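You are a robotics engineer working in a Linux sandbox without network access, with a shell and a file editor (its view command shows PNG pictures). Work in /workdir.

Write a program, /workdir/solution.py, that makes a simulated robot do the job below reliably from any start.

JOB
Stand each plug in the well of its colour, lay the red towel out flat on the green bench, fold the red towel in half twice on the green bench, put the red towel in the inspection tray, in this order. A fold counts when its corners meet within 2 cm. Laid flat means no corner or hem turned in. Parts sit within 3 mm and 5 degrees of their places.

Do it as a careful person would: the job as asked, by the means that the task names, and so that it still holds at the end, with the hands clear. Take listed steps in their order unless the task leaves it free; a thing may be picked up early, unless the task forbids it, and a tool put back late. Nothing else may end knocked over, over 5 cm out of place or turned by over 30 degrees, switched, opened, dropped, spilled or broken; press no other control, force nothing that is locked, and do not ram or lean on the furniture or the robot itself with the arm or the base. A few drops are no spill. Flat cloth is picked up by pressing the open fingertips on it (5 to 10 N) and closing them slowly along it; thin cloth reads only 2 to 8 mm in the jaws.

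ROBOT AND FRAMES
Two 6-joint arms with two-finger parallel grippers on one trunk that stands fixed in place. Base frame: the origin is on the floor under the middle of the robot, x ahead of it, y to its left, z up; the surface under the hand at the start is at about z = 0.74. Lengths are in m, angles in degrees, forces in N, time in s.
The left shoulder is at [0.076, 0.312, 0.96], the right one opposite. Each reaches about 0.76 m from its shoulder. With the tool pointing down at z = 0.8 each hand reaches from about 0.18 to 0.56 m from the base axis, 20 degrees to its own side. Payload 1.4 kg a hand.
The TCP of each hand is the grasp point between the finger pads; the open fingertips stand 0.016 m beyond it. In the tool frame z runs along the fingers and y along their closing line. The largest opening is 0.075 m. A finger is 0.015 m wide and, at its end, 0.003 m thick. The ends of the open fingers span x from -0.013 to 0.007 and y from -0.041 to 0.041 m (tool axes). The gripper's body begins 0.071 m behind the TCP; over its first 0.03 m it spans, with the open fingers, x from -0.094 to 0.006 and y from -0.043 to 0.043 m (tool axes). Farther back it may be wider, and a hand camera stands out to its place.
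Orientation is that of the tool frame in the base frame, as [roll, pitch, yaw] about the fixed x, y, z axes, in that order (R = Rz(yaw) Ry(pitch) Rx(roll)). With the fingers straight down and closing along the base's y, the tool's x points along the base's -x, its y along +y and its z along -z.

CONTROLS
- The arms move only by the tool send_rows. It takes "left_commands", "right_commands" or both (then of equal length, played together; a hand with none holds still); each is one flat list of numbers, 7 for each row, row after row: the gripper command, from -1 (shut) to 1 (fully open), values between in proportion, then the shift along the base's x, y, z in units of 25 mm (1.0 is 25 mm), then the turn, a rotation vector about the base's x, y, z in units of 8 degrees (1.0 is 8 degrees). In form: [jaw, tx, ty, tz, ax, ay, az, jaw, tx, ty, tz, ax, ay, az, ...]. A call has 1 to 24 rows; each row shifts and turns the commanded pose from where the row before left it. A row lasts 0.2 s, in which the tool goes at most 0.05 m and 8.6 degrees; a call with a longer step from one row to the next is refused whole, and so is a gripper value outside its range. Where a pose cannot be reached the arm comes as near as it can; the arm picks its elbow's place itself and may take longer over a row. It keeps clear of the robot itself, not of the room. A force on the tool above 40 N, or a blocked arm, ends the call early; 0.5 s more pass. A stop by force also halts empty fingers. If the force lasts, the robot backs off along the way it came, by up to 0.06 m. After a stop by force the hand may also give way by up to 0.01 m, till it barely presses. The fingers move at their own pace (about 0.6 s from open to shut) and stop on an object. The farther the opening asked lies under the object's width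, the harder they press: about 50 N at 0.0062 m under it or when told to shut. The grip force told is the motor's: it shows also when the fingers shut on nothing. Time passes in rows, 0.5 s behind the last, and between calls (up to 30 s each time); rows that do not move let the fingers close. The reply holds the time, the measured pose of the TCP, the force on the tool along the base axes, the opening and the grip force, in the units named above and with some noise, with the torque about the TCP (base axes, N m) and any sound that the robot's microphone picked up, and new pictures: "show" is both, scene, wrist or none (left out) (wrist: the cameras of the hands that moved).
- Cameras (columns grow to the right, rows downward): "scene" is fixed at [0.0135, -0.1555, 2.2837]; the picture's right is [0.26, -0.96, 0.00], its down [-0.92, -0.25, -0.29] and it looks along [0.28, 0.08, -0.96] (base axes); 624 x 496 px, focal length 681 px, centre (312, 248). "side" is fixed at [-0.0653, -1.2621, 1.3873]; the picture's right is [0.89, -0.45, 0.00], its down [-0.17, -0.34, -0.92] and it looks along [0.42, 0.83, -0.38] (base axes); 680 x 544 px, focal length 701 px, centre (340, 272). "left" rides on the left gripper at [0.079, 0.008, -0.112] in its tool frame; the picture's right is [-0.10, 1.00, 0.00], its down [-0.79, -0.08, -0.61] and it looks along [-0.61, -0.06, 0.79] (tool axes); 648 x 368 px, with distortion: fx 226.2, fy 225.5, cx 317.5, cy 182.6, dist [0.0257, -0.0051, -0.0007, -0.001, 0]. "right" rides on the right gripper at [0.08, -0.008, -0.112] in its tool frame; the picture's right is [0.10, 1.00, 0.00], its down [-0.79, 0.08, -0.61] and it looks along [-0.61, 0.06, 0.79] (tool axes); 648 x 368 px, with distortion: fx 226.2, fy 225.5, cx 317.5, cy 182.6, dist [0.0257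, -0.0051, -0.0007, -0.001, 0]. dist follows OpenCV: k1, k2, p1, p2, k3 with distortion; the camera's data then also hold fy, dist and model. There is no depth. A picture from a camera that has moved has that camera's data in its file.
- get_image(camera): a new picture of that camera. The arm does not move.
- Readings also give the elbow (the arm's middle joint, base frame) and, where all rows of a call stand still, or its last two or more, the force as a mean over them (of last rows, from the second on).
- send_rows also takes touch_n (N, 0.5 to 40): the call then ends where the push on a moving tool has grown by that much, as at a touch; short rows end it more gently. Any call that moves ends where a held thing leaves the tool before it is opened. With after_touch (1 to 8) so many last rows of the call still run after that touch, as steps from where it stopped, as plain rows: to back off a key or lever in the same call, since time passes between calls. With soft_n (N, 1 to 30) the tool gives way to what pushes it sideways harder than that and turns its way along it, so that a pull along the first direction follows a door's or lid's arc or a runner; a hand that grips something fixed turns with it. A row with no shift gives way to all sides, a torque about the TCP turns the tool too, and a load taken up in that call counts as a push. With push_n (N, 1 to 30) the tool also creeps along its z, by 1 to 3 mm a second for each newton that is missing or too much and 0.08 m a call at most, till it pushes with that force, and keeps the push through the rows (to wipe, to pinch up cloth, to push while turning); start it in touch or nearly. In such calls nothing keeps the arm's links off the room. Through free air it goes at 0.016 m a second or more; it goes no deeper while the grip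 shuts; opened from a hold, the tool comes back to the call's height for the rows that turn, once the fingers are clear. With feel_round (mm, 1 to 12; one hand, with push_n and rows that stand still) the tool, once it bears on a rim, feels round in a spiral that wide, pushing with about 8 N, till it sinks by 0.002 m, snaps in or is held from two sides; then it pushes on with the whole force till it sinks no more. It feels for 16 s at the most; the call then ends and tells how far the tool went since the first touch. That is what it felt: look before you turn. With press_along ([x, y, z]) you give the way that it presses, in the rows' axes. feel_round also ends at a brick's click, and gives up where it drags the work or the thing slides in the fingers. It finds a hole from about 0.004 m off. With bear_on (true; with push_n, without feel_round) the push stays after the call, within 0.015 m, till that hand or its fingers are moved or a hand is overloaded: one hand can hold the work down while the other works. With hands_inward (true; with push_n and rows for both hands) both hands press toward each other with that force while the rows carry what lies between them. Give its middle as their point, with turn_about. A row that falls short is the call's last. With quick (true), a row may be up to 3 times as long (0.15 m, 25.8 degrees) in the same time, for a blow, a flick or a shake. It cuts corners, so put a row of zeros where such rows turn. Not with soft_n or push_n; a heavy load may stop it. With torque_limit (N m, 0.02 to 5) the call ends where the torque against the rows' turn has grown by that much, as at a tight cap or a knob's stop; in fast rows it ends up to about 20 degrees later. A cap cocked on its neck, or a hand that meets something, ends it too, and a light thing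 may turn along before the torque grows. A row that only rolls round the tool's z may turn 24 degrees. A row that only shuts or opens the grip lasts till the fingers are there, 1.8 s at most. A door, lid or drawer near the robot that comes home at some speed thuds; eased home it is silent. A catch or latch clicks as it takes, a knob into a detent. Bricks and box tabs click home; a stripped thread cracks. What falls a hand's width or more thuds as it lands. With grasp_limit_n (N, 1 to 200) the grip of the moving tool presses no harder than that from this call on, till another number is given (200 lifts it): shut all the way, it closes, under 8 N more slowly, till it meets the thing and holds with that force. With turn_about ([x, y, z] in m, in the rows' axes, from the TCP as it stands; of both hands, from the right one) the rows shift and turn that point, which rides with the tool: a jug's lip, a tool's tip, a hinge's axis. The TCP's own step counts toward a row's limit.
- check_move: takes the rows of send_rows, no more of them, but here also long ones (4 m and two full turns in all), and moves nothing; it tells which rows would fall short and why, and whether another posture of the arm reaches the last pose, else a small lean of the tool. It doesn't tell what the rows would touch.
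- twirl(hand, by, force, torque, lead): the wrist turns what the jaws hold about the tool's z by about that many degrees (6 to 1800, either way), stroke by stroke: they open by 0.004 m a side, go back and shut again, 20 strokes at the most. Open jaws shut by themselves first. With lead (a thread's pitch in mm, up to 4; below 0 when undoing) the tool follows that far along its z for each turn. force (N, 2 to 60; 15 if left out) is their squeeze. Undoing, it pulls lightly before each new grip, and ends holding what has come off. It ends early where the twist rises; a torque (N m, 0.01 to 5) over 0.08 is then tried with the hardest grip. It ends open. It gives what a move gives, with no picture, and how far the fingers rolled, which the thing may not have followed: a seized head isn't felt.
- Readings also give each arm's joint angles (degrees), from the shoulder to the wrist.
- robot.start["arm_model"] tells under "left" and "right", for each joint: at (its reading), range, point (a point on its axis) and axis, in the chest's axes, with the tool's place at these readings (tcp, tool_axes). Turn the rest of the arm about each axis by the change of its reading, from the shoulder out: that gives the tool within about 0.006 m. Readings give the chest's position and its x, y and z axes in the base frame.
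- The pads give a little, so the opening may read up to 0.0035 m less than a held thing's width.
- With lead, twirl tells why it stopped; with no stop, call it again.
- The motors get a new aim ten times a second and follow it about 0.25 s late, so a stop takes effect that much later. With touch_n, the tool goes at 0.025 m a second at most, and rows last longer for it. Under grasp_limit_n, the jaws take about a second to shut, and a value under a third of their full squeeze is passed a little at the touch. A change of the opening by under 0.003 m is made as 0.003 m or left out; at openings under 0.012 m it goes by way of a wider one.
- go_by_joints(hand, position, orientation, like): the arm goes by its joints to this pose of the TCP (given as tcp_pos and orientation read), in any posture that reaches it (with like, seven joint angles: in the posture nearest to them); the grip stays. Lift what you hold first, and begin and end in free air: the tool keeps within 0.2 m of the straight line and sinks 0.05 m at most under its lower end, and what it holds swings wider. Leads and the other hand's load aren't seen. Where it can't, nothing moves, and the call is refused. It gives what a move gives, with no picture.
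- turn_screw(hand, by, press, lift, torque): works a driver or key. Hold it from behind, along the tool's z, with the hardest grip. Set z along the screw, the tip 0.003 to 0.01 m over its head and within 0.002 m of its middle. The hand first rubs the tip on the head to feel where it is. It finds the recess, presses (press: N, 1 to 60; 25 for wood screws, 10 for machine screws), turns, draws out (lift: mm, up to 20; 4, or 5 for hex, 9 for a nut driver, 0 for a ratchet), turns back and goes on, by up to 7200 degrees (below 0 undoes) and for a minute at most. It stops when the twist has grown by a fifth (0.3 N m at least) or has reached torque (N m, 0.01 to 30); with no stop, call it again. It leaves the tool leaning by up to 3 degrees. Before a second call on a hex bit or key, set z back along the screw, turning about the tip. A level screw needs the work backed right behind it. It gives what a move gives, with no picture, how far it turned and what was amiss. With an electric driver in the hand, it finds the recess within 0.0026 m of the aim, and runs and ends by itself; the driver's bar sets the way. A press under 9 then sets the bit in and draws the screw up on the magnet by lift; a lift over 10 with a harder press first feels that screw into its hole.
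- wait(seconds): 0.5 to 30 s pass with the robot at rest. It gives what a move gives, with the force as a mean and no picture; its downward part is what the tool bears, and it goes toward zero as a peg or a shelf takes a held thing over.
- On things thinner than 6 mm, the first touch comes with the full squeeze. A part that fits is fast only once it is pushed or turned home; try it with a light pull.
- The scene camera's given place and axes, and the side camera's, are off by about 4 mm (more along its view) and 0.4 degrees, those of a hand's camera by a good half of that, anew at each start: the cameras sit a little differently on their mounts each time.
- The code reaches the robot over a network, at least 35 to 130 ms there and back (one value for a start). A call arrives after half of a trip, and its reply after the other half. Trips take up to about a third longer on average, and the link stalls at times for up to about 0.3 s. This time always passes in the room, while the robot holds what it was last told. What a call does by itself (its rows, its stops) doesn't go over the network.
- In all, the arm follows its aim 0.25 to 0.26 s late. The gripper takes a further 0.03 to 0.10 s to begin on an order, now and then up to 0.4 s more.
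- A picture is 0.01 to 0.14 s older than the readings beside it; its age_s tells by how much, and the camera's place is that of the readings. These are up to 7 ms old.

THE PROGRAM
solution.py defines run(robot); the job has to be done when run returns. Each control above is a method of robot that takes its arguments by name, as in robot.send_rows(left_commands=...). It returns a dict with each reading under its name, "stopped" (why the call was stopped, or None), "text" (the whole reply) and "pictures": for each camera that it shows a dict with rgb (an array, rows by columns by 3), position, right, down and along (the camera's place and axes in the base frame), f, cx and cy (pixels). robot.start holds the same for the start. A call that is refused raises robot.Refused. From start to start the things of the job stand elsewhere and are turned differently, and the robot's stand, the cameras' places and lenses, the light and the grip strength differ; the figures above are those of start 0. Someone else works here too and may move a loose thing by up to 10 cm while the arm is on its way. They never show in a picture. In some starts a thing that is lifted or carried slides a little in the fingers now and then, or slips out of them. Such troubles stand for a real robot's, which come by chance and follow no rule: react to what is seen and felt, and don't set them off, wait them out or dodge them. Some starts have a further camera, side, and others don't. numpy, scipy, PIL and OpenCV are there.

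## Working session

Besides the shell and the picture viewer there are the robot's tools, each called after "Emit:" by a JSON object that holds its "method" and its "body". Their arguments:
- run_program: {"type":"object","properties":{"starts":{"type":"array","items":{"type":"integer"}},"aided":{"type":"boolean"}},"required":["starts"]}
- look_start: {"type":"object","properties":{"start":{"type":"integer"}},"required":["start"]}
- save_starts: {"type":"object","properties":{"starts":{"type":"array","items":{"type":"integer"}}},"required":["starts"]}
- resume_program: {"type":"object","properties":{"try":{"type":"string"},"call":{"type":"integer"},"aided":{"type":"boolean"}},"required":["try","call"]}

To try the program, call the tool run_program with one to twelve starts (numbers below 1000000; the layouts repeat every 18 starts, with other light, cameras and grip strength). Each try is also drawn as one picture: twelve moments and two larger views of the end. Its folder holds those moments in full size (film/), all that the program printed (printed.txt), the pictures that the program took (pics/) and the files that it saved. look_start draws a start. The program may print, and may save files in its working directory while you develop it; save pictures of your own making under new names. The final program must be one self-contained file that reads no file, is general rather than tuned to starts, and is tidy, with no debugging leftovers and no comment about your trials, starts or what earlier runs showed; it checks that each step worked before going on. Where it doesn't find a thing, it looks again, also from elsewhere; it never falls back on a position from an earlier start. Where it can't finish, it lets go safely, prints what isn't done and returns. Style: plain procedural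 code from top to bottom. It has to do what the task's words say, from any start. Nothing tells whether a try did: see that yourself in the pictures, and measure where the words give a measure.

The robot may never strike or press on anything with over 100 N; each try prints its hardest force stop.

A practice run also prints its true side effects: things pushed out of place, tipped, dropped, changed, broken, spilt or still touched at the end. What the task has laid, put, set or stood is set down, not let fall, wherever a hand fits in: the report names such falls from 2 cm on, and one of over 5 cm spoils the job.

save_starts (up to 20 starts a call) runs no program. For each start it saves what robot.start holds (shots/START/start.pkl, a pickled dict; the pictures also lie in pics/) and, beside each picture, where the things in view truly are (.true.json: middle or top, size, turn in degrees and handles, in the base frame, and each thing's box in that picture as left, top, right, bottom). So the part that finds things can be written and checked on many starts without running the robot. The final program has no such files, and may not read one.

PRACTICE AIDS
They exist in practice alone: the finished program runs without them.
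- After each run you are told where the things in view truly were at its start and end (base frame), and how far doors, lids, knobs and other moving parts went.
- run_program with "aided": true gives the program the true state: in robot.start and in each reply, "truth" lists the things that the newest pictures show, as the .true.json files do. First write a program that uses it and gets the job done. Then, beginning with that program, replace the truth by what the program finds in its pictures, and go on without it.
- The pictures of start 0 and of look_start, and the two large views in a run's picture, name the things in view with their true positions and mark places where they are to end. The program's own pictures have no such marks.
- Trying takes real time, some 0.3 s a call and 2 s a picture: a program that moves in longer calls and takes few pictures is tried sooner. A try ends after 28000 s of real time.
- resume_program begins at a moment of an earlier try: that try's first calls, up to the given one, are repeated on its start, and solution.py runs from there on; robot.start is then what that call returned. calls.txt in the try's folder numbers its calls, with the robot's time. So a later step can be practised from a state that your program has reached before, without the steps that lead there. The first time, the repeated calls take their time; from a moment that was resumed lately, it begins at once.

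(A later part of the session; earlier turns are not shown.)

View /workdir/dev/a.png

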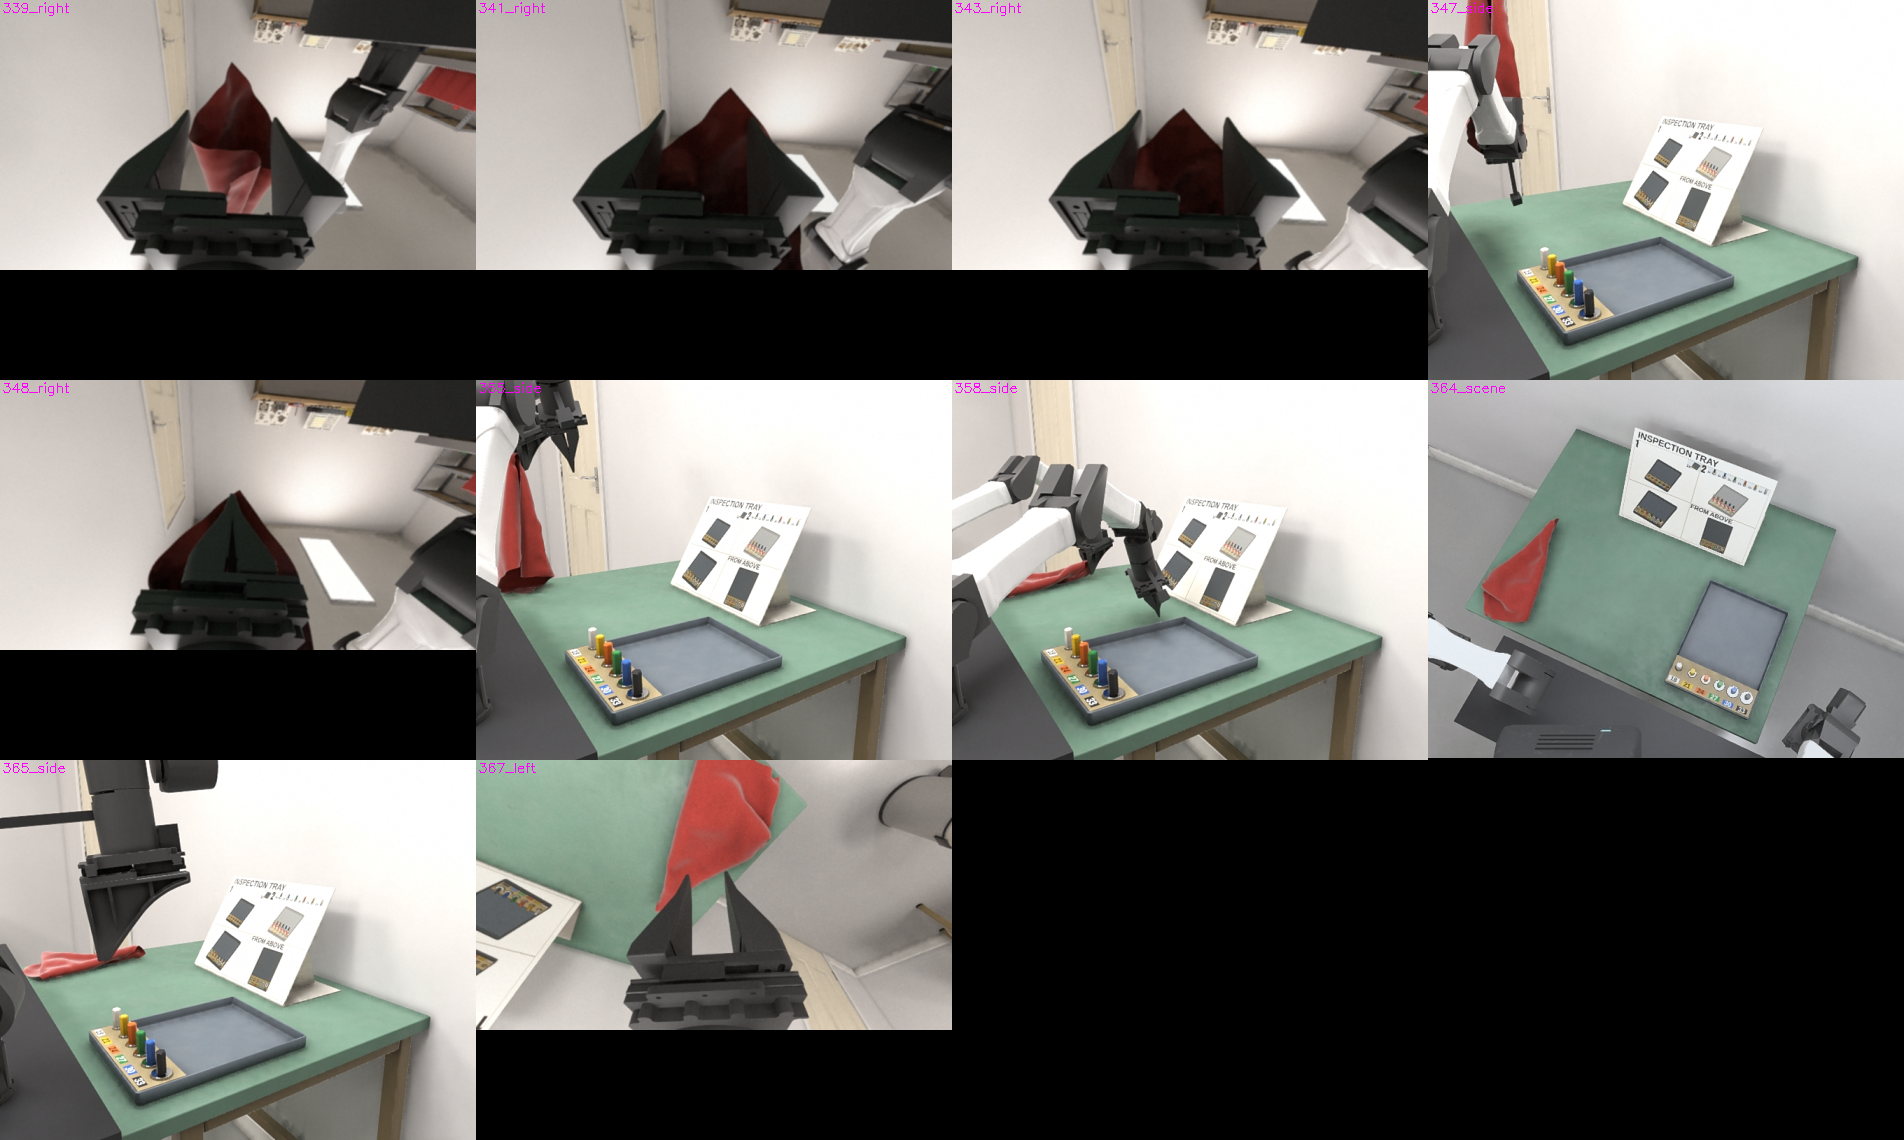

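```bash
cd /workdir; wc -l src/*.py dev/*.py | tail -60; cat src/00_head.py src/10_geometry.py src/20_arm.py
```

```text
   117 src/60_plugs.py
   276 src/62_plug_moves.py
   109 src/70_cloth_moves.py
    72 src/74_spread.py
  1760 dev/_all.py
    83 dev/base0.py
    74 dev/devtools.py
    16 dev/exp_cal.py
    12 dev/exp_p1.py
    32 dev/exp_p2.py
    71 dev/exp_p3.py
    26 dev/exp_t1.py
    52 dev/exp_t2.py
    67 dev/fit0.py
    55 dev/fit1.py
    39 dev/fit2.py
    42 dev/fit3.py
    42 dev/fit4.py
    24 dev/fit5.py
     9 dev/fit6.py
    25 dev/fit7.py
    12 dev/fit8.py
    21 dev/lib.py
    14 dev/mk2.py
    24 dev/mk3.py
    21 dev/mkset.py
    11 dev/pics.py
    15 dev/t1.py
    18 dev/t10.py
    12 dev/t11.py
    20 dev/t12.py
    19 dev/t13.py
    14 dev/t14.py
    13 dev/t15.py
    10 dev/t16.py
    18 dev/t17.py
    16 dev/t18.py
    15 dev/t19.py
    16 dev/t2.py
    20 dev/t20.py
    10 dev/t21.py
     9 dev/t22.py
    12 dev/t23.py
    10 dev/t24.py
     7 dev/t25.py
    16 dev/t26.py
    17 dev/t27.py
    20 dev/t28.py
    23 dev/t29.py
    13 dev/t3.py
    23 dev/t30.py
     7 dev/t31.py
    11 dev/t4.py
    14 dev/t5.py
    10 dev/t6.py
    19 dev/t7.py
    29 dev/t8.py
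     5 dev/t9.py
    49 dev/towel_exp.py
  4724 total
"""Stand six plugs in their wells, then flatten a towel, fold it twice and lay it in the tray.

All places are kept in the bench frame: origin in the middle of the bench top, x away from
the robot, y to its left, z up. Lengths are in m.
"""
import itertools
from types import SimpleNamespace as Record

import cv2
import numpy as np
from scipy import ndimage
from scipy.optimize import least_squares

EX, EY, EZ = np.eye(3)
HANDS = ("left", "right")

# The things of the job.
BENCH_Z = 0.74
BENCH_HALF = np.array([0.3497, 0.4593])
BENCH_BEVEL = 0.0012
RACK_TOP = 0.024
RACK_HALF = np.array([0.0385, 0.1203])
WELLS_MIDDLE = np.array([0.0078, 0.0019, 0.0])
WELL_PITCH = 0.040
WELL_FLOOR = 0.008
TRAY_FLOOR = 0.004
TRAY_AHEAD = 0.161
TRAY_HALF = 0.119
COLOURS = ("white", "yellow", "orange", "green", "blue", "black")
FOOT_RADIUS = {colour: 0.009 + 0.0015 * i for i, colour in enumerate(COLOURS)}
FOOT_TOP = 0.020
PLUG_TOP = 0.056
HANDLE_RADIUS = 0.0072
LYING_HEIGHT = 0.0095
LYING_TILT = dict(zip(COLOURS, np.radians([93, 96, 97, 100, 100, 94])))
TOWEL_SIDE = 0.30

# The robot.
ARM_BASE = {"left": np.array([0.06, 0.3, 0.96]), "right": np.array([0.06, -0.3, 0.96])}
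SHOULDER_OUT, UPPER_ARM, FOREARM, WRIST = 0.02, 0.264, 0.2523, 0.074
FOREARM_BEND = np.radians(13.76)
TCP_FROM_WRIST = np.array([0.044, 0.0, 0.1665])
JOINT_RANGE = np.radians([[-148, 148], [-88, 118], [22, 175], [-88, 88], [-88, 88], [-118, 118]])
SLAB = ([-0.10, -0.43, 0.797], [0.16, 0.43, 0.86])
POST = ([-0.14, -0.05, 0.0], [-0.02, 0.05, 2.0])
FULL_OPEN = 0.075
TIP = 0.016

# Handling the plugs.
GRIP_HEIGHT = 0.045
PLUG_OPENING = 0.030
CARRY_RISE = 0.09
RELAY_COST = 3.0
HOLDS = list(itertools.product(HANDS, (0, 12, 24, 36, 46, 54, 60, -15, -30, -42, -48)))
TOUCH = 12.0

# Handling the towel.
CLOTH_LEAST = 0.0008

# The map of the bench: x down the rows, y along the columns.
CELL = 0.002
MAP_HALF = BENCH_HALF + 0.10


class Trouble(Exception):
    """A step of the job could not be done."""


class Slipped(Exception):
    """A hand has lost what it held."""


# ---------------------------------------------------------------- geometry

def unit(v):
    v = np.asarray(v, float)
    return v / np.maximum(np.linalg.norm(v, axis=-1, keepdims=True), 1e-12)


def length(v):
    return np.linalg.norm(v, axis=-1)


def rotation(vector):
    return cv2.Rodrigues(np.asarray(vector, float))[0]


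def rotation_vector(matrix):
    return cv2.Rodrigues(np.ascontiguousarray(matrix))[0].ravel()


def at_height(xy, z):
    xy = np.asarray(xy, float)[..., :2]
    return np.concatenate([xy, np.full(xy.shape[:-1] + (1,), z)], -1)


def heading(v):
    return np.arctan2(v[1], v[0])


def direction(angle):
    return np.array([np.cos(angle), np.sin(angle), 0.0])


def tool_axes(yaw, lean=0.0, toward=None):
    """Fingers down with the camera behind them as seen along yaw, then leant so that
    the fingers point toward a heading (by default toward yaw)."""
    toward = yaw if toward is None else toward
    return rotation(np.cross(direction(toward), EZ) * lean) @ rotation(EZ * yaw) @ np.diag([-1.0, 1.0, -1.0])


def project(view, points):
    local = (np.asarray(points, float) - view.place) @ view.axes
    x, y = np.moveaxis(local[..., :2] / np.maximum(local[..., 2:], 1e-4), -1, 0)
    k1, k2, p1, p2, k3 = view.dist
    r2 = np.minimum(x * x + y * y, 4.0)
    gain = 1 + k1 * r2 + k2 * r2 ** 2 + k3 * r2 ** 3
    bent = [x * gain + 2 * p1 * x * y + p2 * (r2 + 2 * x * x), y * gain + p1 * (r2 + 2 * y * y) + 2 * p2 * x * y]
    return np.stack(bent, -1) * view.focal + view.centre


def rays(view, pixels):
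    pixels = np.asarray(pixels, float)
    lens = np.array([[view.focal[0], 0, view.centre[0]], [0, view.focal[1], view.centre[1]], [0, 0, 1]])
    flat = cv2.undistortPoints(pixels.reshape(-1, 1, 2), lens, view.dist).reshape(pixels.shape)
    return unit(at_height(flat, 1.0) @ view.axes.T)


def on_plane(view, pixels, z=0.0):
    ray = rays(view, pixels)
    return view.place + ray * ((z - view.place[2]) / np.minimum(ray[..., 2:], -1e-3))


def in_picture(view, pixels, border=1):
    height, width = view.rgb.shape[:2]
    return np.all((pixels >= border) & (pixels <= np.array([width, height]) - 1 - border), -1)


def sample(image, pixels):
    """Values of an image between its pixels."""
    pixels = np.asarray(pixels, np.float32)
    flat = pixels.reshape(-1, 2)
    flat = np.vstack([flat, np.zeros((-len(flat) % 256, 2), np.float32)]).reshape(-1, 256, 2)
    values = cv2.remap(image.astype(np.float32, copy=False), flat, None, cv2.INTER_LINEAR,
                       borderMode=cv2.BORDER_REPLICATE)
    return values.reshape((-1,) + image.shape[2:])[:pixels.size // 2].reshape(pixels.shape[:-1] + image.shape[2:])


def shape_mask(view, corners):
    """The pixels that a convex shape covers."""
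    points = np.vstack([np.linspace(a, b, 12) for a, b in itertools.combinations(corners, 2)])
    points = points[unit(points - view.place) @ view.axes[:, 2] > 0.45]
    mask = np.zeros(view.light.shape, np.uint8)
    if len(points) > 2:
        cv2.fillConvexPoly(mask, cv2.convexHull(np.round(project(view, points)).astype(np.int32)), 1)
    return mask > 0


def nudged(view, change):
    """The view with its camera shifted by change[:3] and turned by change[3:]."""
    return Record(**{**vars(view), "place": view.place + change[:3], "axes": rotation(change[3:]) @ view.axes})


def map_points(z=0.0):
    x, y = (np.arange(-half, half, CELL) + CELL / 2 for half in MAP_HALF)
    return at_height(np.stack(np.meshgrid(x, y, indexing="ij"), -1), z)


def map_place(cells):
    return (np.asarray(cells, float) + 0.5) * CELL - MAP_HALF


def map_value(chart, points):
    cells = (np.asarray(points, float)[..., :2] + MAP_HALF) / CELL - 0.5
    return sample(chart, cells[..., ::-1])


def top_view(view, image, z=0.0):
    """An image of this view, laid out on the map at height z; zero where the view ends."""
    pixels = project(view, map_points(z)).astype(np.float32)
    return cv2.remap(image.astype(np.float32), pixels, None, cv2.INTER_LINEAR)


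def blobs(mask):
    """The connected parts of a mask, largest first."""
    count, labels, stats, _ = cv2.connectedComponentsWithStats(mask.astype(np.uint8))
    order = 1 + np.argsort(-stats[1:, cv2.CC_STAT_AREA])
    return [labels == i for i in order[:12]]


def disc(radius):
    return cv2.getStructuringElement(cv2.MORPH_ELLIPSE, (2 * radius + 1, 2 * radius + 1))


def grown(mask, radius):
    return cv2.dilate(mask.astype(np.uint8), disc(radius)) > 0


def shrunk(mask, radius):
    return cv2.erode(mask.astype(np.uint8), disc(radius)) > 0


def bounding_rectangle(points):
    """Middle, short and long side, and the heading of the short side."""
    middle, (a, b), angle = cv2.minAreaRect(np.asarray(points, np.float32)[:, :2] * 1000)
    return np.array(middle) / 1000, min(a, b) / 1000, max(a, b) / 1000, np.radians(angle + (0 if a < b else 90))


# ---------------------------------------------------------------- the arm and its errors

def chain(hand, q):
    """TCP, tool axes, and the places of shoulder, elbow and the two wrist joints, in the base frame."""
    axes = rotation(EZ * q[0])
    shoulder = ARM_BASE[hand] + SHOULDER_OUT * axes[:, 0]
    along = lambda angle: np.sin(angle) * axes[:, 0] + np.cos(angle) * EZ
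    elbow = shoulder + UPPER_ARM * along(q[1])
    wrist = elbow + FOREARM * along(q[1] + q[2] - FOREARM_BEND)
    cuff = wrist + WRIST * along(q[1] + q[2] + q[3])
    tool = axes @ rotation(EY * (q[1] + q[2] + q[3])) @ rotation(EX * q[4]) @ rotation(EZ * q[5])
    return cuff + tool @ TCP_FROM_WRIST, tool, np.array([shoulder, elbow, wrist, cuff])


def joints_for(hand, place, axes):
    """Joint angles for a pose in the base frame; the elbow's is far out of range if the pose is too far."""
    cuff = place - axes @ TCP_FROM_WRIST - ARM_BASE[hand]
    turn = heading(cuff)
    local = rotation(-EZ * turn) @ axes
    pitch = np.arctan2(local[0, 2], local[2, 2]) % (2 * np.pi)
    out = length(cuff[:2]) - SHOULDER_OUT - WRIST * np.sin(pitch)
    up = cuff[2] - WRIST * np.cos(pitch)
    cosine = (out ** 2 + up ** 2 - UPPER_ARM ** 2 - FOREARM ** 2) / (2 * UPPER_ARM * FOREARM)
    bend = np.arccos(np.clip(cosine, -1, 1)) - 3 * max(cosine - 1, 0)
    lift = np.arctan2(out, up) - np.arctan2(FOREARM * np.sin(bend), UPPER_ARM + FOREARM * np.cos(bend))
    return np.array([turn, lift, bend + FOREARM_BEND, pitch - lift - bend - FOREARM_BEND,
                     -np.arcsin(np.clip(local[1, 2], -1, 1)), np.arctan2(local[1, 0], local[1, 1])])


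def read_pose(reply, hand):
    roll, pitch, yaw = np.radians(reply[hand + "_orientation"])
    return np.array(reply[hand + "_tcp_pos"]), rotation(EZ * yaw) @ rotation(EY * pitch) @ rotation(EX * roll)


def read_joints(job, hand):
    return joints_for(hand, *read_pose(job.reply, hand))


def joint_errors(q, errors):
    """Offsets of the six joints, with the sag of the three that carry the arm."""
    hand_load = 0.2 * np.sin(q[1] + q[2] + q[3])
    elbow_load = 0.8 * np.sin(q[1] + q[2] - FOREARM_BEND) + hand_load
    loads = np.array([1.2 * np.sin(q[1]) + elbow_load, elbow_load, hand_load])
    return errors[:6] + np.r_[0, errors[6:9] * loads, 0, 0]


def true_pose(job, hand, q, errors=None):
    """Where the tool really is on the bench when the motors read q."""
    errors = job.arms[hand].errors if errors is None else errors
    place, axes, _ = chain(hand, q + joint_errors(q, errors))
    tilt = rotation([*errors[18:20], 0.0])
    return (ARM_BASE[hand] + errors[9:12] + tilt @ (place - ARM_BASE[hand]) - job.origin) @ job.frame, job.frame.T @ tilt @ axes


def motor_joints(job, hand, place, axes):
    """What the motors must read for the tool to be really at this pose."""
    errors = job.arms[hand].errors
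    tilt = rotation([*errors[18:20], 0.0])
    from_base = job.frame @ place + job.origin - errors[9:12] - ARM_BASE[hand]
    q = joints_for(hand, ARM_BASE[hand] + from_base @ tilt, tilt.T @ job.frame @ axes)
    return q - joint_errors(q - joint_errors(q, errors), errors)


def pose(job, hand):
    return true_pose(job, hand, read_joints(job, hand))


def slack(q):
    """Degrees left to the nearest end of a joint's range."""
    return np.degrees(np.minimum(q - JOINT_RANGE[:, 0], JOINT_RANGE[:, 1] - q).min())


def reach(job, hand, place, axes):
    return slack(motor_joints(job, hand, np.asarray(place, float), axes))


def arm_base(job, hand):
    return (ARM_BASE[hand] - job.origin) @ job.frame


def camera_pose(job, hand, q, errors):
    """Place and axes of a hand's camera."""
    place, axes = true_pose(job, hand, q, errors)
    arm = job.arms[hand]
    return place + axes @ (arm.mount_place + errors[12:15]), axes @ rotation(errors[15:18]) @ arm.mount_axes


def new_arm(start, hand):
    """The errors of an arm: 6 joint offsets, 3 sags, the shift of its base, shift and turn of its camera, 2 base tilts."""
    place, axes = read_pose(start, hand)
    view = raw_view(start["pictures"][hand])
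    usual_errors = np.r_[np.radians([0, 0.25, -0.1, 0, 0, 0, 0.33, 0.6, 0.5]), 0.002, 0, -0.0037, 0, 0, -0.002, 0, 0, 0, 0, -0.015]
    spread = np.r_[np.radians([0.7, 0.7, 0.7, 3.2, 2.0, 2.0, 0.3, 0.6, 0.5]), [0.006] * 3, [0.002] * 3, [0.005] * 3, 0.004, 0.006]
    # The readings are about right at the fingertips, so a joint's offset comes with a shift that offsets it.
    link = np.eye(len(spread))
    usual = np.radians([0, 25, 95, 55, 0, 0])
    for i in range(6):
        link[9:12, i] = (chain(hand, usual)[0] - chain(hand, usual + 1e-4 * np.eye(6)[i])[0]) / 1e-4
    return Record(errors=usual_errors, doubt=link @ np.diag(spread ** 2) @ link.T, opening=start[hand + "_grip_width"],
                  least_width=-1.0, mount_place=axes.T @ (view.place - place), mount_axes=axes.T @ view.axes)
```

```bash
cd /workdir; cat src/30_views.py src/40_motion.py
```

```text
# ---------------------------------------------------------------- pictures and the fixed things in them

def raw_view(picture):
    rgb = np.asarray(picture["rgb"], np.float32)
    return Record(rgb=rgb, place=np.array(picture["position"], float),
                  axes=np.stack([picture["right"], picture["down"], picture["along"]], 1).astype(float),
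                  focal=np.array([picture["f"], picture.get("fy", picture["f"])]),
                  centre=np.array([picture["cx"], picture["cy"]]),
                  dist=np.array(picture.get("dist", np.zeros(5)), float))


def add_colours(view):
    """Take the colour cast out by the greys in the picture, and add maps of the colours that matter."""
    some = view.rgb[::4, ::4].reshape(-1, 3)
    some = some[(some.min(1) > 25) & (some.max(1) < 245)]
    shares = some / some.mean(1, keepdims=True)
    cast = np.ones(3)
    for width in (0.14, 0.09, 0.06):
        grey = length(shares - cast) < width
        cast = np.median(shares[grey], 0) if grey.sum() > 50 else cast
    view.rgb = (view.rgb / cast).astype(np.float32)
    view.soft = cv2.GaussianBlur(view.rgb, (0, 0), 0.7)
    red, green, blue = np.moveaxis(view.soft, -1, 0)
    view.light = (red + green + blue) / 3
    total = 3 * view.light + 30
    view.bench = np.clip(np.minimum(green - red, 1.6 * (green - blue)) / total / 0.09, -0.3, 1.2)
    view.wood = np.clip(np.minimum(red - blue, 1.6 * (green - blue)) / total / 0.13, -0.3, 1.2)
    view.red = (red - green - np.abs(green - blue)) / total / 0.25
    view.shades = handle_shades(view)
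    return view


def rectangle_edges(half, count):
    """Points on the sides of a rectangle about the origin, and the way inward at each."""
    points, inward = [], []
    for axis, sign in itertools.product((0, 1), (-1, 1)):
        n = max(4, int(count * half[1 - axis] / half.sum() / 2))
        side = np.zeros((n, 3))
        side[:, axis] = sign * half[axis]
        side[:, 1 - axis] = np.linspace(-0.94, 0.94, n) * half[1 - axis]
        points.append(side)
        inward.append(np.tile(-sign * np.eye(3)[axis], (n, 1)))
    return np.vstack(points), np.vstack(inward)


def bench_edges():
    points, inward = rectangle_edges(BENCH_HALF, 260)
    return Record(points=points - BENCH_BEVEL * EZ, inward=inward, colour="bench")


def in_rack(rack, points):
    """From the frame of the wooden rack of wells (its middle and heading) to the bench frame."""
    return np.asarray(points, float) @ rotation(EZ * rack[2]).T + [rack[0], rack[1], 0.0]


def well_place(rack, colour):
    return in_rack(rack, WELLS_MIDDLE + (2.5 - COLOURS.index(colour)) * WELL_PITCH * EY)


def tray_height(job, points, margin=0.0):
    """How high the tray stands at these places, with its rim and its rack made wider by a margin."""
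    local = ((at_height(points, 0.0) - at_height(job.rack, 0.0)) @ rotation(EZ * job.rack[2]))[..., :2]
    from_floor = np.abs(local - [TRAY_AHEAD, 0]).max(-1)
    high = (from_floor < TRAY_HALF + 0.008 + margin) | np.all(np.abs(local) < RACK_HALF + 0.008 + margin, -1)
    return np.where(from_floor < TRAY_HALF - margin, TRAY_FLOOR, high * RACK_TOP)


def rack_edges(rack):
    points, inward = rectangle_edges(RACK_HALF, 90)
    return Record(points=in_rack(rack, points + RACK_TOP * EZ), inward=inward @ rotation(EZ * rack[2]).T, colour="wood")


def well_edges(rack, colours):
    ring = np.array([direction(angle) for angle in np.arange(16) * np.pi / 8])
    points = [well_place(rack, c) + ring * (FOOT_RADIUS[c] + 0.0003) + (RACK_TOP - 0.0015) * EZ for c in colours]
    return Record(points=np.reshape(points, (-1, 3)), inward=np.tile(ring, (len(colours), 1)), colour="well")


def edge_pixels(view, edges):
    """Which of the edge points are in view, their pixels, and the way inward in the picture."""
    pixels = project(view, edges.points)
    seen = in_picture(view, pixels, 3) & (unit(edges.points - view.place) @ view.axes[:, 2] > 0.45)
    along = project(view, edges.points + 0.001 * np.cross(edges.inward, EZ)) - pixels
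    across = unit(along[:, ::-1] * [-1, 1])
    across *= np.sign(np.sum(across * (project(view, edges.points + 0.001 * edges.inward) - pixels), 1))[:, None]
    return np.flatnonzero(seen), pixels[seen], across[seen]


def find_edges(view, edges, span):
    """Search across each edge, span pixels either way. Returns the indices, pixels and normals of the finds."""
    index, pixels, across = edge_pixels(view, edges)
    if len(index) == 0:
        return index, pixels, across
    steps = np.arange(-span - 2, span + 2.1, 0.5)
    lines = pixels[:, None] + steps[None, :, None] * across[:, None]
    if edges.colour == "well":
        light = sample(view.light, lines)
        rise = (light[:, 8:] - light[:, :-8]) / (light[:, 8:] + 10) * (sample(view.wood, lines)[:, 8:] > 0.5) * 1.5
    else:
        colour = sample(getattr(view, edges.colour), lines)
        rise = colour[:, 8:] - np.maximum(colour[:, :-8], 0)
    usable = in_picture(view, lines) & (sample(view.hidden, lines) < 0.5)
    rise = rise * (usable[:, 8:] & usable[:, :-8])
    best = np.argmax(rise - 0.1 * np.abs(steps[4:-4]) / max(span, 4), 1)
    rows = np.arange(len(best))
    found = rise[rows, best] > 0.4
    near = best[:, None] + np.arange(9)
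    slope = length(np.gradient(sample(view.soft, lines), axis=1))[rows[:, None], near]
    weight = np.maximum(slope - 0.5 * slope.max(1, keepdims=True), 0) + 1e-9
    offset = (weight * steps[near]).sum(1) / weight.sum(1)
    return index[found], (pixels + offset[:, None] * across)[found], across[found]


def fit_edges(view_of, edges_of, doubt, spans, start=None):
    """Fit parameters (expected to be zero within the covariance doubt) so that model edges meet those in a picture.
    Returns them, their new covariance, and how many points agree."""
    values = np.zeros(len(doubt)) if start is None else start
    whiten = np.linalg.cholesky(np.linalg.inv(doubt)).T
    for span in spans:
        finds = [find_edges(view_of(values), edges, span) if span < 6 or edges.colour != "well" else None
                 for edges in edges_of(values)]
        scale = max(0.6, span / 7)

        def misses(trial):
            view = view_of(trial)
            return np.concatenate([np.sum((project(view, edges.points[find[0]]) - find[1]) * find[2], 1)
                                   for edges, find in zip(edges_of(trial), finds) if find is not None])

        for _ in range(5):
            miss = misses(values)
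            slopes = np.stack([(misses(values + 1e-5 * step) - miss) / 1e-5 for step in np.eye(len(values))], 1)
            weight = 1 / (1 + (miss / scale) ** 2) / (2 * scale)
            system = np.vstack([slopes * weight[:, None], whiten])
            values = values - np.linalg.lstsq(system, np.r_[miss * weight, whiten @ values], rcond=None)[0]
    return values, np.linalg.inv(system.T @ system), int(np.sum(np.abs(misses(values)) < 1.0))


def find_bench(job):
    """Set the bench frame from the scene camera, and correct that camera by the bench's known shape."""
    view = add_colours(raw_view(job.robot.get_image(camera="scene")["pictures"]["scene"]))
    view.hidden = np.zeros_like(view.light)
    parts = blobs(grown(shrunk(view.bench > 0.5, 1), 1))
    if not parts:
        return False
    green = sum(part for part in parts if part.sum() > 0.02 * parts[0].sum()) > 0
    middle, short, long, yaw = bounding_rectangle(on_plane(view, np.argwhere(green)[:, ::-1], BENCH_Z))
    if max(abs(short - 2 * BENCH_HALF[0]), abs(long - 2 * BENCH_HALF[1])) > 0.08:
        return False
    yaw += np.pi * (direction(yaw)[:2] @ middle < 0)

    def from_bench(change):
        origin, frame = at_height(middle + change[:2], BENCH_Z), rotation(EZ * (yaw + change[2]))
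        moved = nudged(view, change[3:])
        moved.place, moved.axes = (moved.place - origin) @ frame, frame.T @ moved.axes
        return moved

    doubt = np.diag(np.array([0.03, 0.03, 0.05, 0.004, 0.004, 0.012, 0.006, 0.006, 0.006]) ** 2)
    change, _, agreeing = fit_edges(from_bench, lambda _: [bench_edges()], doubt, (16, 8, 4, 2.5))
    job.origin, job.frame = at_height(middle + change[:2], BENCH_Z), rotation(EZ * (yaw + change[2]))
    job.scene = from_bench(change)
    return agreeing > 90


def scene_view(job, reply=None):
    picture = (reply or job.robot.get_image(camera="scene"))["pictures"]["scene"]
    view = add_colours(raw_view(picture))
    view.place, view.axes = job.scene.place, job.scene.axes
    view.hidden = (arm_mask(job, view, "left") | arm_mask(job, view, "right") | stand_mask(job, view)).astype(np.float32)
    dev_view(job, "scene", view, picture)  #DEV
    return view


def rack_likeness(view, rack):
    """How well the view shows wood on the rack, neither wood nor bench in the tray, and bench round the two."""
    def mean(image, points):
        pixels = project(view, in_rack(rack, points))
        seen = sample(view.hidden, pixels) < 0.5
        return np.sum(np.clip(sample(image, pixels), 0, 1) * seen) / max(seen.sum(), 1)

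    grid = np.stack(np.meshgrid(*[np.linspace(-0.9, 0.9, 12)] * 2), -1).reshape(-1, 2)
    ring = rectangle_edges(np.array([0.19, 0.145]), 60)[0] + (TRAY_AHEAD - RACK_HALF[0]) * EX
    return (mean(view.wood, at_height(grid * RACK_HALF, RACK_TOP)) + mean(view.bench, ring)
            - mean(np.maximum(view.wood, view.bench), at_height(grid * TRAY_HALF + [TRAY_AHEAD, 0], TRAY_FLOOR)))


def find_rack(view):
    """Middle and heading of the wooden rack of wells, which lies across the near end of the tray; or None.
    A part of it may be hidden."""
    wood = top_view(view, view.wood, RACK_TOP) > 0.55
    wood &= np.all(np.abs(map_points()[..., :2]) < BENCH_HALF, -1)
    guesses = []
    for part in blobs(shrunk(grown(wood, 2), 2))[:4]:
        middle, *sides, yaw = bounding_rectangle(map_place(np.argwhere(part)))
        for quarter, flush in itertools.product(range(4), itertools.product((-1, 0, 1), repeat=2)):
            spare, turn = RACK_HALF - np.roll(sides, quarter) / 2, yaw + quarter * np.pi / 2
            if spare.min() > -0.012 and part.sum() * CELL ** 2 > 0.004:
                guesses.append(np.r_[middle + rotation(EZ * turn)[:2, :2] @ (flush * spare), turn])
    if not guesses:
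        return None
    guess = max(guesses, key=lambda rack: rack_likeness(view, rack))
    change, _, agreeing = fit_edges(lambda _: view, lambda change: [rack_edges(guess + change)],
                                    np.diag([0.01, 0.01, 0.08]) ** 2, (5, 3, 2))
    return guess + change if agreeing > 28 and rack_likeness(view, guess + change) > 0.65 else None


# ---------------------------------------------------------------- moving

def finger_corners(opening, side):
    """Corners of a hull round one finger, in the tool frame."""
    levels = ((TIP, -0.010, 0.003), (-0.064, -0.094, 0.027))
    return np.array([[x, side * (opening / 2 + y), z] for z, back, thick in levels
                     for x in (back, 0.006) for y in (0.0, thick)])


def arm_balls(job, hand, q, opening=FULL_OPEN):
    """Middles and radii of balls that cover the hand and the arm, in the bench frame."""
    place, axes, (shoulder, elbow, wrist, cuff) = chain(hand, q)
    half = opening / 2
    tool = np.array([[-0.002, side * (half + 0.002), 0.008, 0.009] for side in (-1, 1)]
                    + [[-0.018, side * (half + 0.006), -0.022, 0.022] for side in (-1, 1)]
                    + [[x, side * (half + 0.010), -0.056, 0.020] for side in (-1, 1) for x in (-0.008, -0.044, -0.078)]
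                    + [[-0.044, 0, -0.085, 0.056], [-0.044, 0, -0.140, 0.036], [0.030, 0, -0.125, 0.020],
                       [0.085, 0, -0.117, 0.028]])
    motor = cuff + 0.055 * unit(np.cross(cuff - wrist, np.cross(EZ, direction(q[0]))))
    links = [motor, cuff, (cuff + wrist) / 2, *np.linspace(wrist, elbow, 6), *np.linspace(elbow, shoulder, 5)[1:]]
    middles = np.vstack([place + tool[:, :3] @ axes.T, links])
    return (middles - job.origin) @ job.frame, np.r_[tool[:, 3], 0.04, 0.045, 0.06, [0.045] * 5, 0.06, [0.045] * 4]


def arm_mask(job, view, hand):
    """The pixels of a view that an arm may cover."""
    mask = np.zeros(view.light.shape, np.uint8)
    for middle, radius in zip(*arm_balls(job, hand, read_joints(job, hand), job.reply[hand + "_grip_width"])):
        depth = (middle - view.place) @ view.axes[:, 2]
        if depth > 0.4 * length(middle - view.place):
            size = view.focal[0] * (1.15 * radius + 0.015) * length(middle - view.place) / depth ** 2
            cv2.circle(mask, tuple(np.round(project(view, middle)).astype(int).tolist()), int(size), 1, -1)
    return mask > 0


def stand_mask(job, view):
    """The pixels of a view that the slab under the arms covers."""
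    return shape_mask(view, (np.array(list(itertools.product(*np.transpose(SLAB)))) - job.origin) @ job.frame)


def box_distance(points, low, high):
    return length(np.maximum(np.maximum(low - points, points - high), 0))


def leaflet_distance(job, points):
    if job.leaflet is None:
        return np.ones(np.shape(points)[:-1])
    local = (points - job.leaflet.foot) @ job.leaflet.axes
    return box_distance(local, [0, -job.leaflet.half, -0.2], [0.3, job.leaflet.half, 0.315])


def fixed_distance(job, points):
    """Distance of points from the robot's own stand and from the leaflet."""
    in_base = points @ job.frame.T + job.origin
    return np.min([box_distance(in_base, *SLAB), box_distance(in_base, *POST), leaflet_distance(job, points)], 0)


def arm_gap(balls, others):
    return (length(balls[0][:, None] - others[0]) - balls[1][:, None] - others[1]).min()


def room(job, hand, q, opening=FULL_OPEN, other=None):
    """Least gap between this arm and the stand, the leaflet and the other arm."""
    middles, radii = arm_balls(job, hand, q, opening)
    gap = (fixed_distance(job, middles) - radii)[:-2].min()
    return gap if other is None else min(gap, arm_gap((middles, radii), other))


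def other_hand(hand):
    return HANDS[1 - HANDS.index(hand)]


def other_balls(job, hand):
    return arm_balls(job, other_hand(hand), read_joints(job, other_hand(hand)))


def send(job, rows, **options):
    """Play rows (by hand) in calls of 24 at most, until one is stopped."""
    count = len(next(iter(rows.values())))
    show = options.pop("show", None)
    for first in range(0, count, 24):
        commands = {hand + "_commands": np.ravel(steps[first:first + 24]).tolist() for hand, steps in rows.items()}
        last = {"show": show} if show and first + 24 >= count else {}
        job.reply = job.robot.send_rows(**commands, **options, **last)
        for hand in HANDS:
            if job.reply[hand + "_grip_width"] < job.arms[hand].least_width:
                job.arms[hand].least_width = -1.0
                raise Slipped(hand)
        if job.reply["stopped"]:
            return False
    return True


def jaw(job, hand):
    return float(np.clip(2 * job.arms[hand].opening / FULL_OPEN - 1, -1, 1))


def follow(job, paths, speed=0.15, rest=0, **options):
    """Lead hands through poses of the motors (base frame) in straight lines, in step with each other."""
    rows = {hand: [] for hand in paths}
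    here = {hand: read_pose(job.reply, hand) for hand in paths}
    for goals in zip(*paths.values()):
        goals = dict(zip(paths, goals))
        steps = {hand: np.r_[(goals[hand][0] - here[hand][0]) / 0.025,
                             np.degrees(rotation_vector(goals[hand][1] @ here[hand][1].T)) / 8] for hand in paths}
        count = max(1, *(int(np.ceil(max(length(step[:3]) / (8 * speed), length(step[3:]) / min(1.0, 8 * speed))))
                         for step in steps.values()))
        for hand in paths:
            rows[hand] += [[jaw(job, hand), *steps[hand] / count]] * count
        here = goals
    for hand in paths:
        rows[hand] += [[jaw(job, hand), 0, 0, 0, 0, 0, 0]] * rest
    return send(job, rows, **options)


def move(job, paths, **options):
    """Lead hands through true poses (bench frame) in straight lines."""
    return follow(job, {hand: [chain(hand, motor_joints(job, hand, np.asarray(place, float), axes))[:2]
                               for place, axes in path] for hand, path in paths.items()}, **options)


def shift(job, hand, by, **options):
    place, axes = read_pose(job.reply, hand)
    return follow(job, {hand: [(place + job.frame @ by, axes)]}, **options)


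def set_jaws(job, hands, opening, rows=1, **options):
    """Open or shut the jaws of one hand or of several, over so many rows."""
    steps = {}
    for hand in [hands] if isinstance(hands, str) else hands:
        before = 2 * job.reply[hand + "_grip_width"] / FULL_OPEN - 1
        job.arms[hand].opening, job.arms[hand].least_width = opening, -1.0
        steps[hand] = [[value, 0, 0, 0, 0, 0, 0] for value in np.linspace(min(before, 1), jaw(job, hand), rows + 1)[1:]]
    return send(job, steps, **options)


def joint_path(job, hand, goal, height):
    """Joint angles from here to the goal with the fingertips at least so high, clear of everything; or None."""
    here, other = read_joints(job, hand), other_balls(job, hand)
    opening = job.reply[hand + "_grip_width"]

    def raised(q, by):
        place, axes, _ = chain(hand, q)
        return joints_for(hand, place + by * EZ, axes)

    def tip_height(q):
        return chain(hand, q)[0][2] - TIP - job.origin[2]

    wanted = min(0.015, room(job, hand, here, opening, other) - 0.003, room(job, hand, goal, opening, other) - 0.003)
    lowest = min(height, tip_height(here), tip_height(goal)) - 0.01
    folded = lambda q: np.r_[q[0], FOLDED[1:5], q[5]]
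    for stops in ([], [raised((here + goal) / 2, 0.05)], [raised(here, 0.06), raised(goal, 0.06)],
                  [raised(here, 0.14), raised(goal, 0.14)], [folded((here + goal) / 2)], [folded(here), folded(goal)]):
        stops = [here, *stops, goal]
        path = []
        for a, b in zip(stops, stops[1:]):
            turn = np.degrees(max(np.abs(b - a).max(), length(rotation_vector(chain(hand, b)[1] @ chain(hand, a)[1].T))))
            path += list(np.linspace(a, b, 2 + int(max(turn / 7.5, length(chain(hand, b)[0] - chain(hand, a)[0]) / 0.036)))[1:])
        if all(slack(q) > min(0, slack(here)) and tip_height(q) > lowest and room(job, hand, q, opening, other) > wanted
               for q in path):
            return path
    return None


def swing(job, hand, goal, height=0.10, **options):
    """Go through free air to these joint angles."""
    path = joint_path(job, hand, goal, height)
    if path is None or min(arm_gap(arm_balls(job, hand, q), other_balls(job, hand)) for q in path) < 0.05:
        park(job, other_hand(hand), away=True)
        path = joint_path(job, hand, goal, height)
    if path is None:
        raise Trouble("the %s arm has no clear way" % hand)
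    return follow(job, {hand: [chain(hand, q)[:2] for q in path]}, **{"speed": 0.22, **options})


def travel(job, hand, place, axes, height=0.10, **options):
    """Go to a pose by way of free air: up, across and down."""
    here, held = pose(job, hand)
    if here[2] - TIP < height - 0.01:
        move(job, {hand: [(at_height(here, height + TIP), held)]})
    if place[2] - TIP >= height - 0.01:
        return swing(job, hand, motor_joints(job, hand, place, axes), height, **options)
    swing(job, hand, motor_joints(job, hand, at_height(place, height + TIP), axes), height)
    return move(job, {hand: [(place, axes)]}, **options)


FOLDED = np.radians([0, -28, 118, 82, 0, 0])


def covered_share(job, hand, q, points):
    """The share of these points that the arm would hide from the scene camera."""
    middles, radii = arm_balls(job, hand, q)
    sights = unit(points - job.scene.place)
    off = length(np.cross(sights[:, None], middles - job.scene.place))
    return np.mean(np.any(off < 1.15 * radii + 0.02, 1))


def park(job, hand, keep_in_view=None, away=False):
    """Fold the arm out of the way of the other one, or out of the scene camera's sight of some points."""
    here = read_joints(job, hand)
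    if keep_in_view is not None and covered_share(job, hand, here, keep_in_view) == 0:
        return
    outward = 1 if hand == "left" else -1
    choices = [np.r_[np.radians(turn) * outward, FOLDED[1:]] for turn in ([75] if away else range(-60, 136, 15))]
    cost = lambda q: abs(q[0] - here[0]) + (0 if away else 300 * covered_share(job, hand, q, keep_in_view))
    place, axes = pose(job, hand)
    if place[2] < 0.10:
        move(job, {hand: [(at_height(place, 0.11), axes)]})
    for q in sorted(choices, key=cost):
        path = joint_path(job, hand, q, 0.10)
        if path is not None:
            follow(job, {hand: [chain(hand, step)[:2] for step in path]}, speed=0.22)
            return
```

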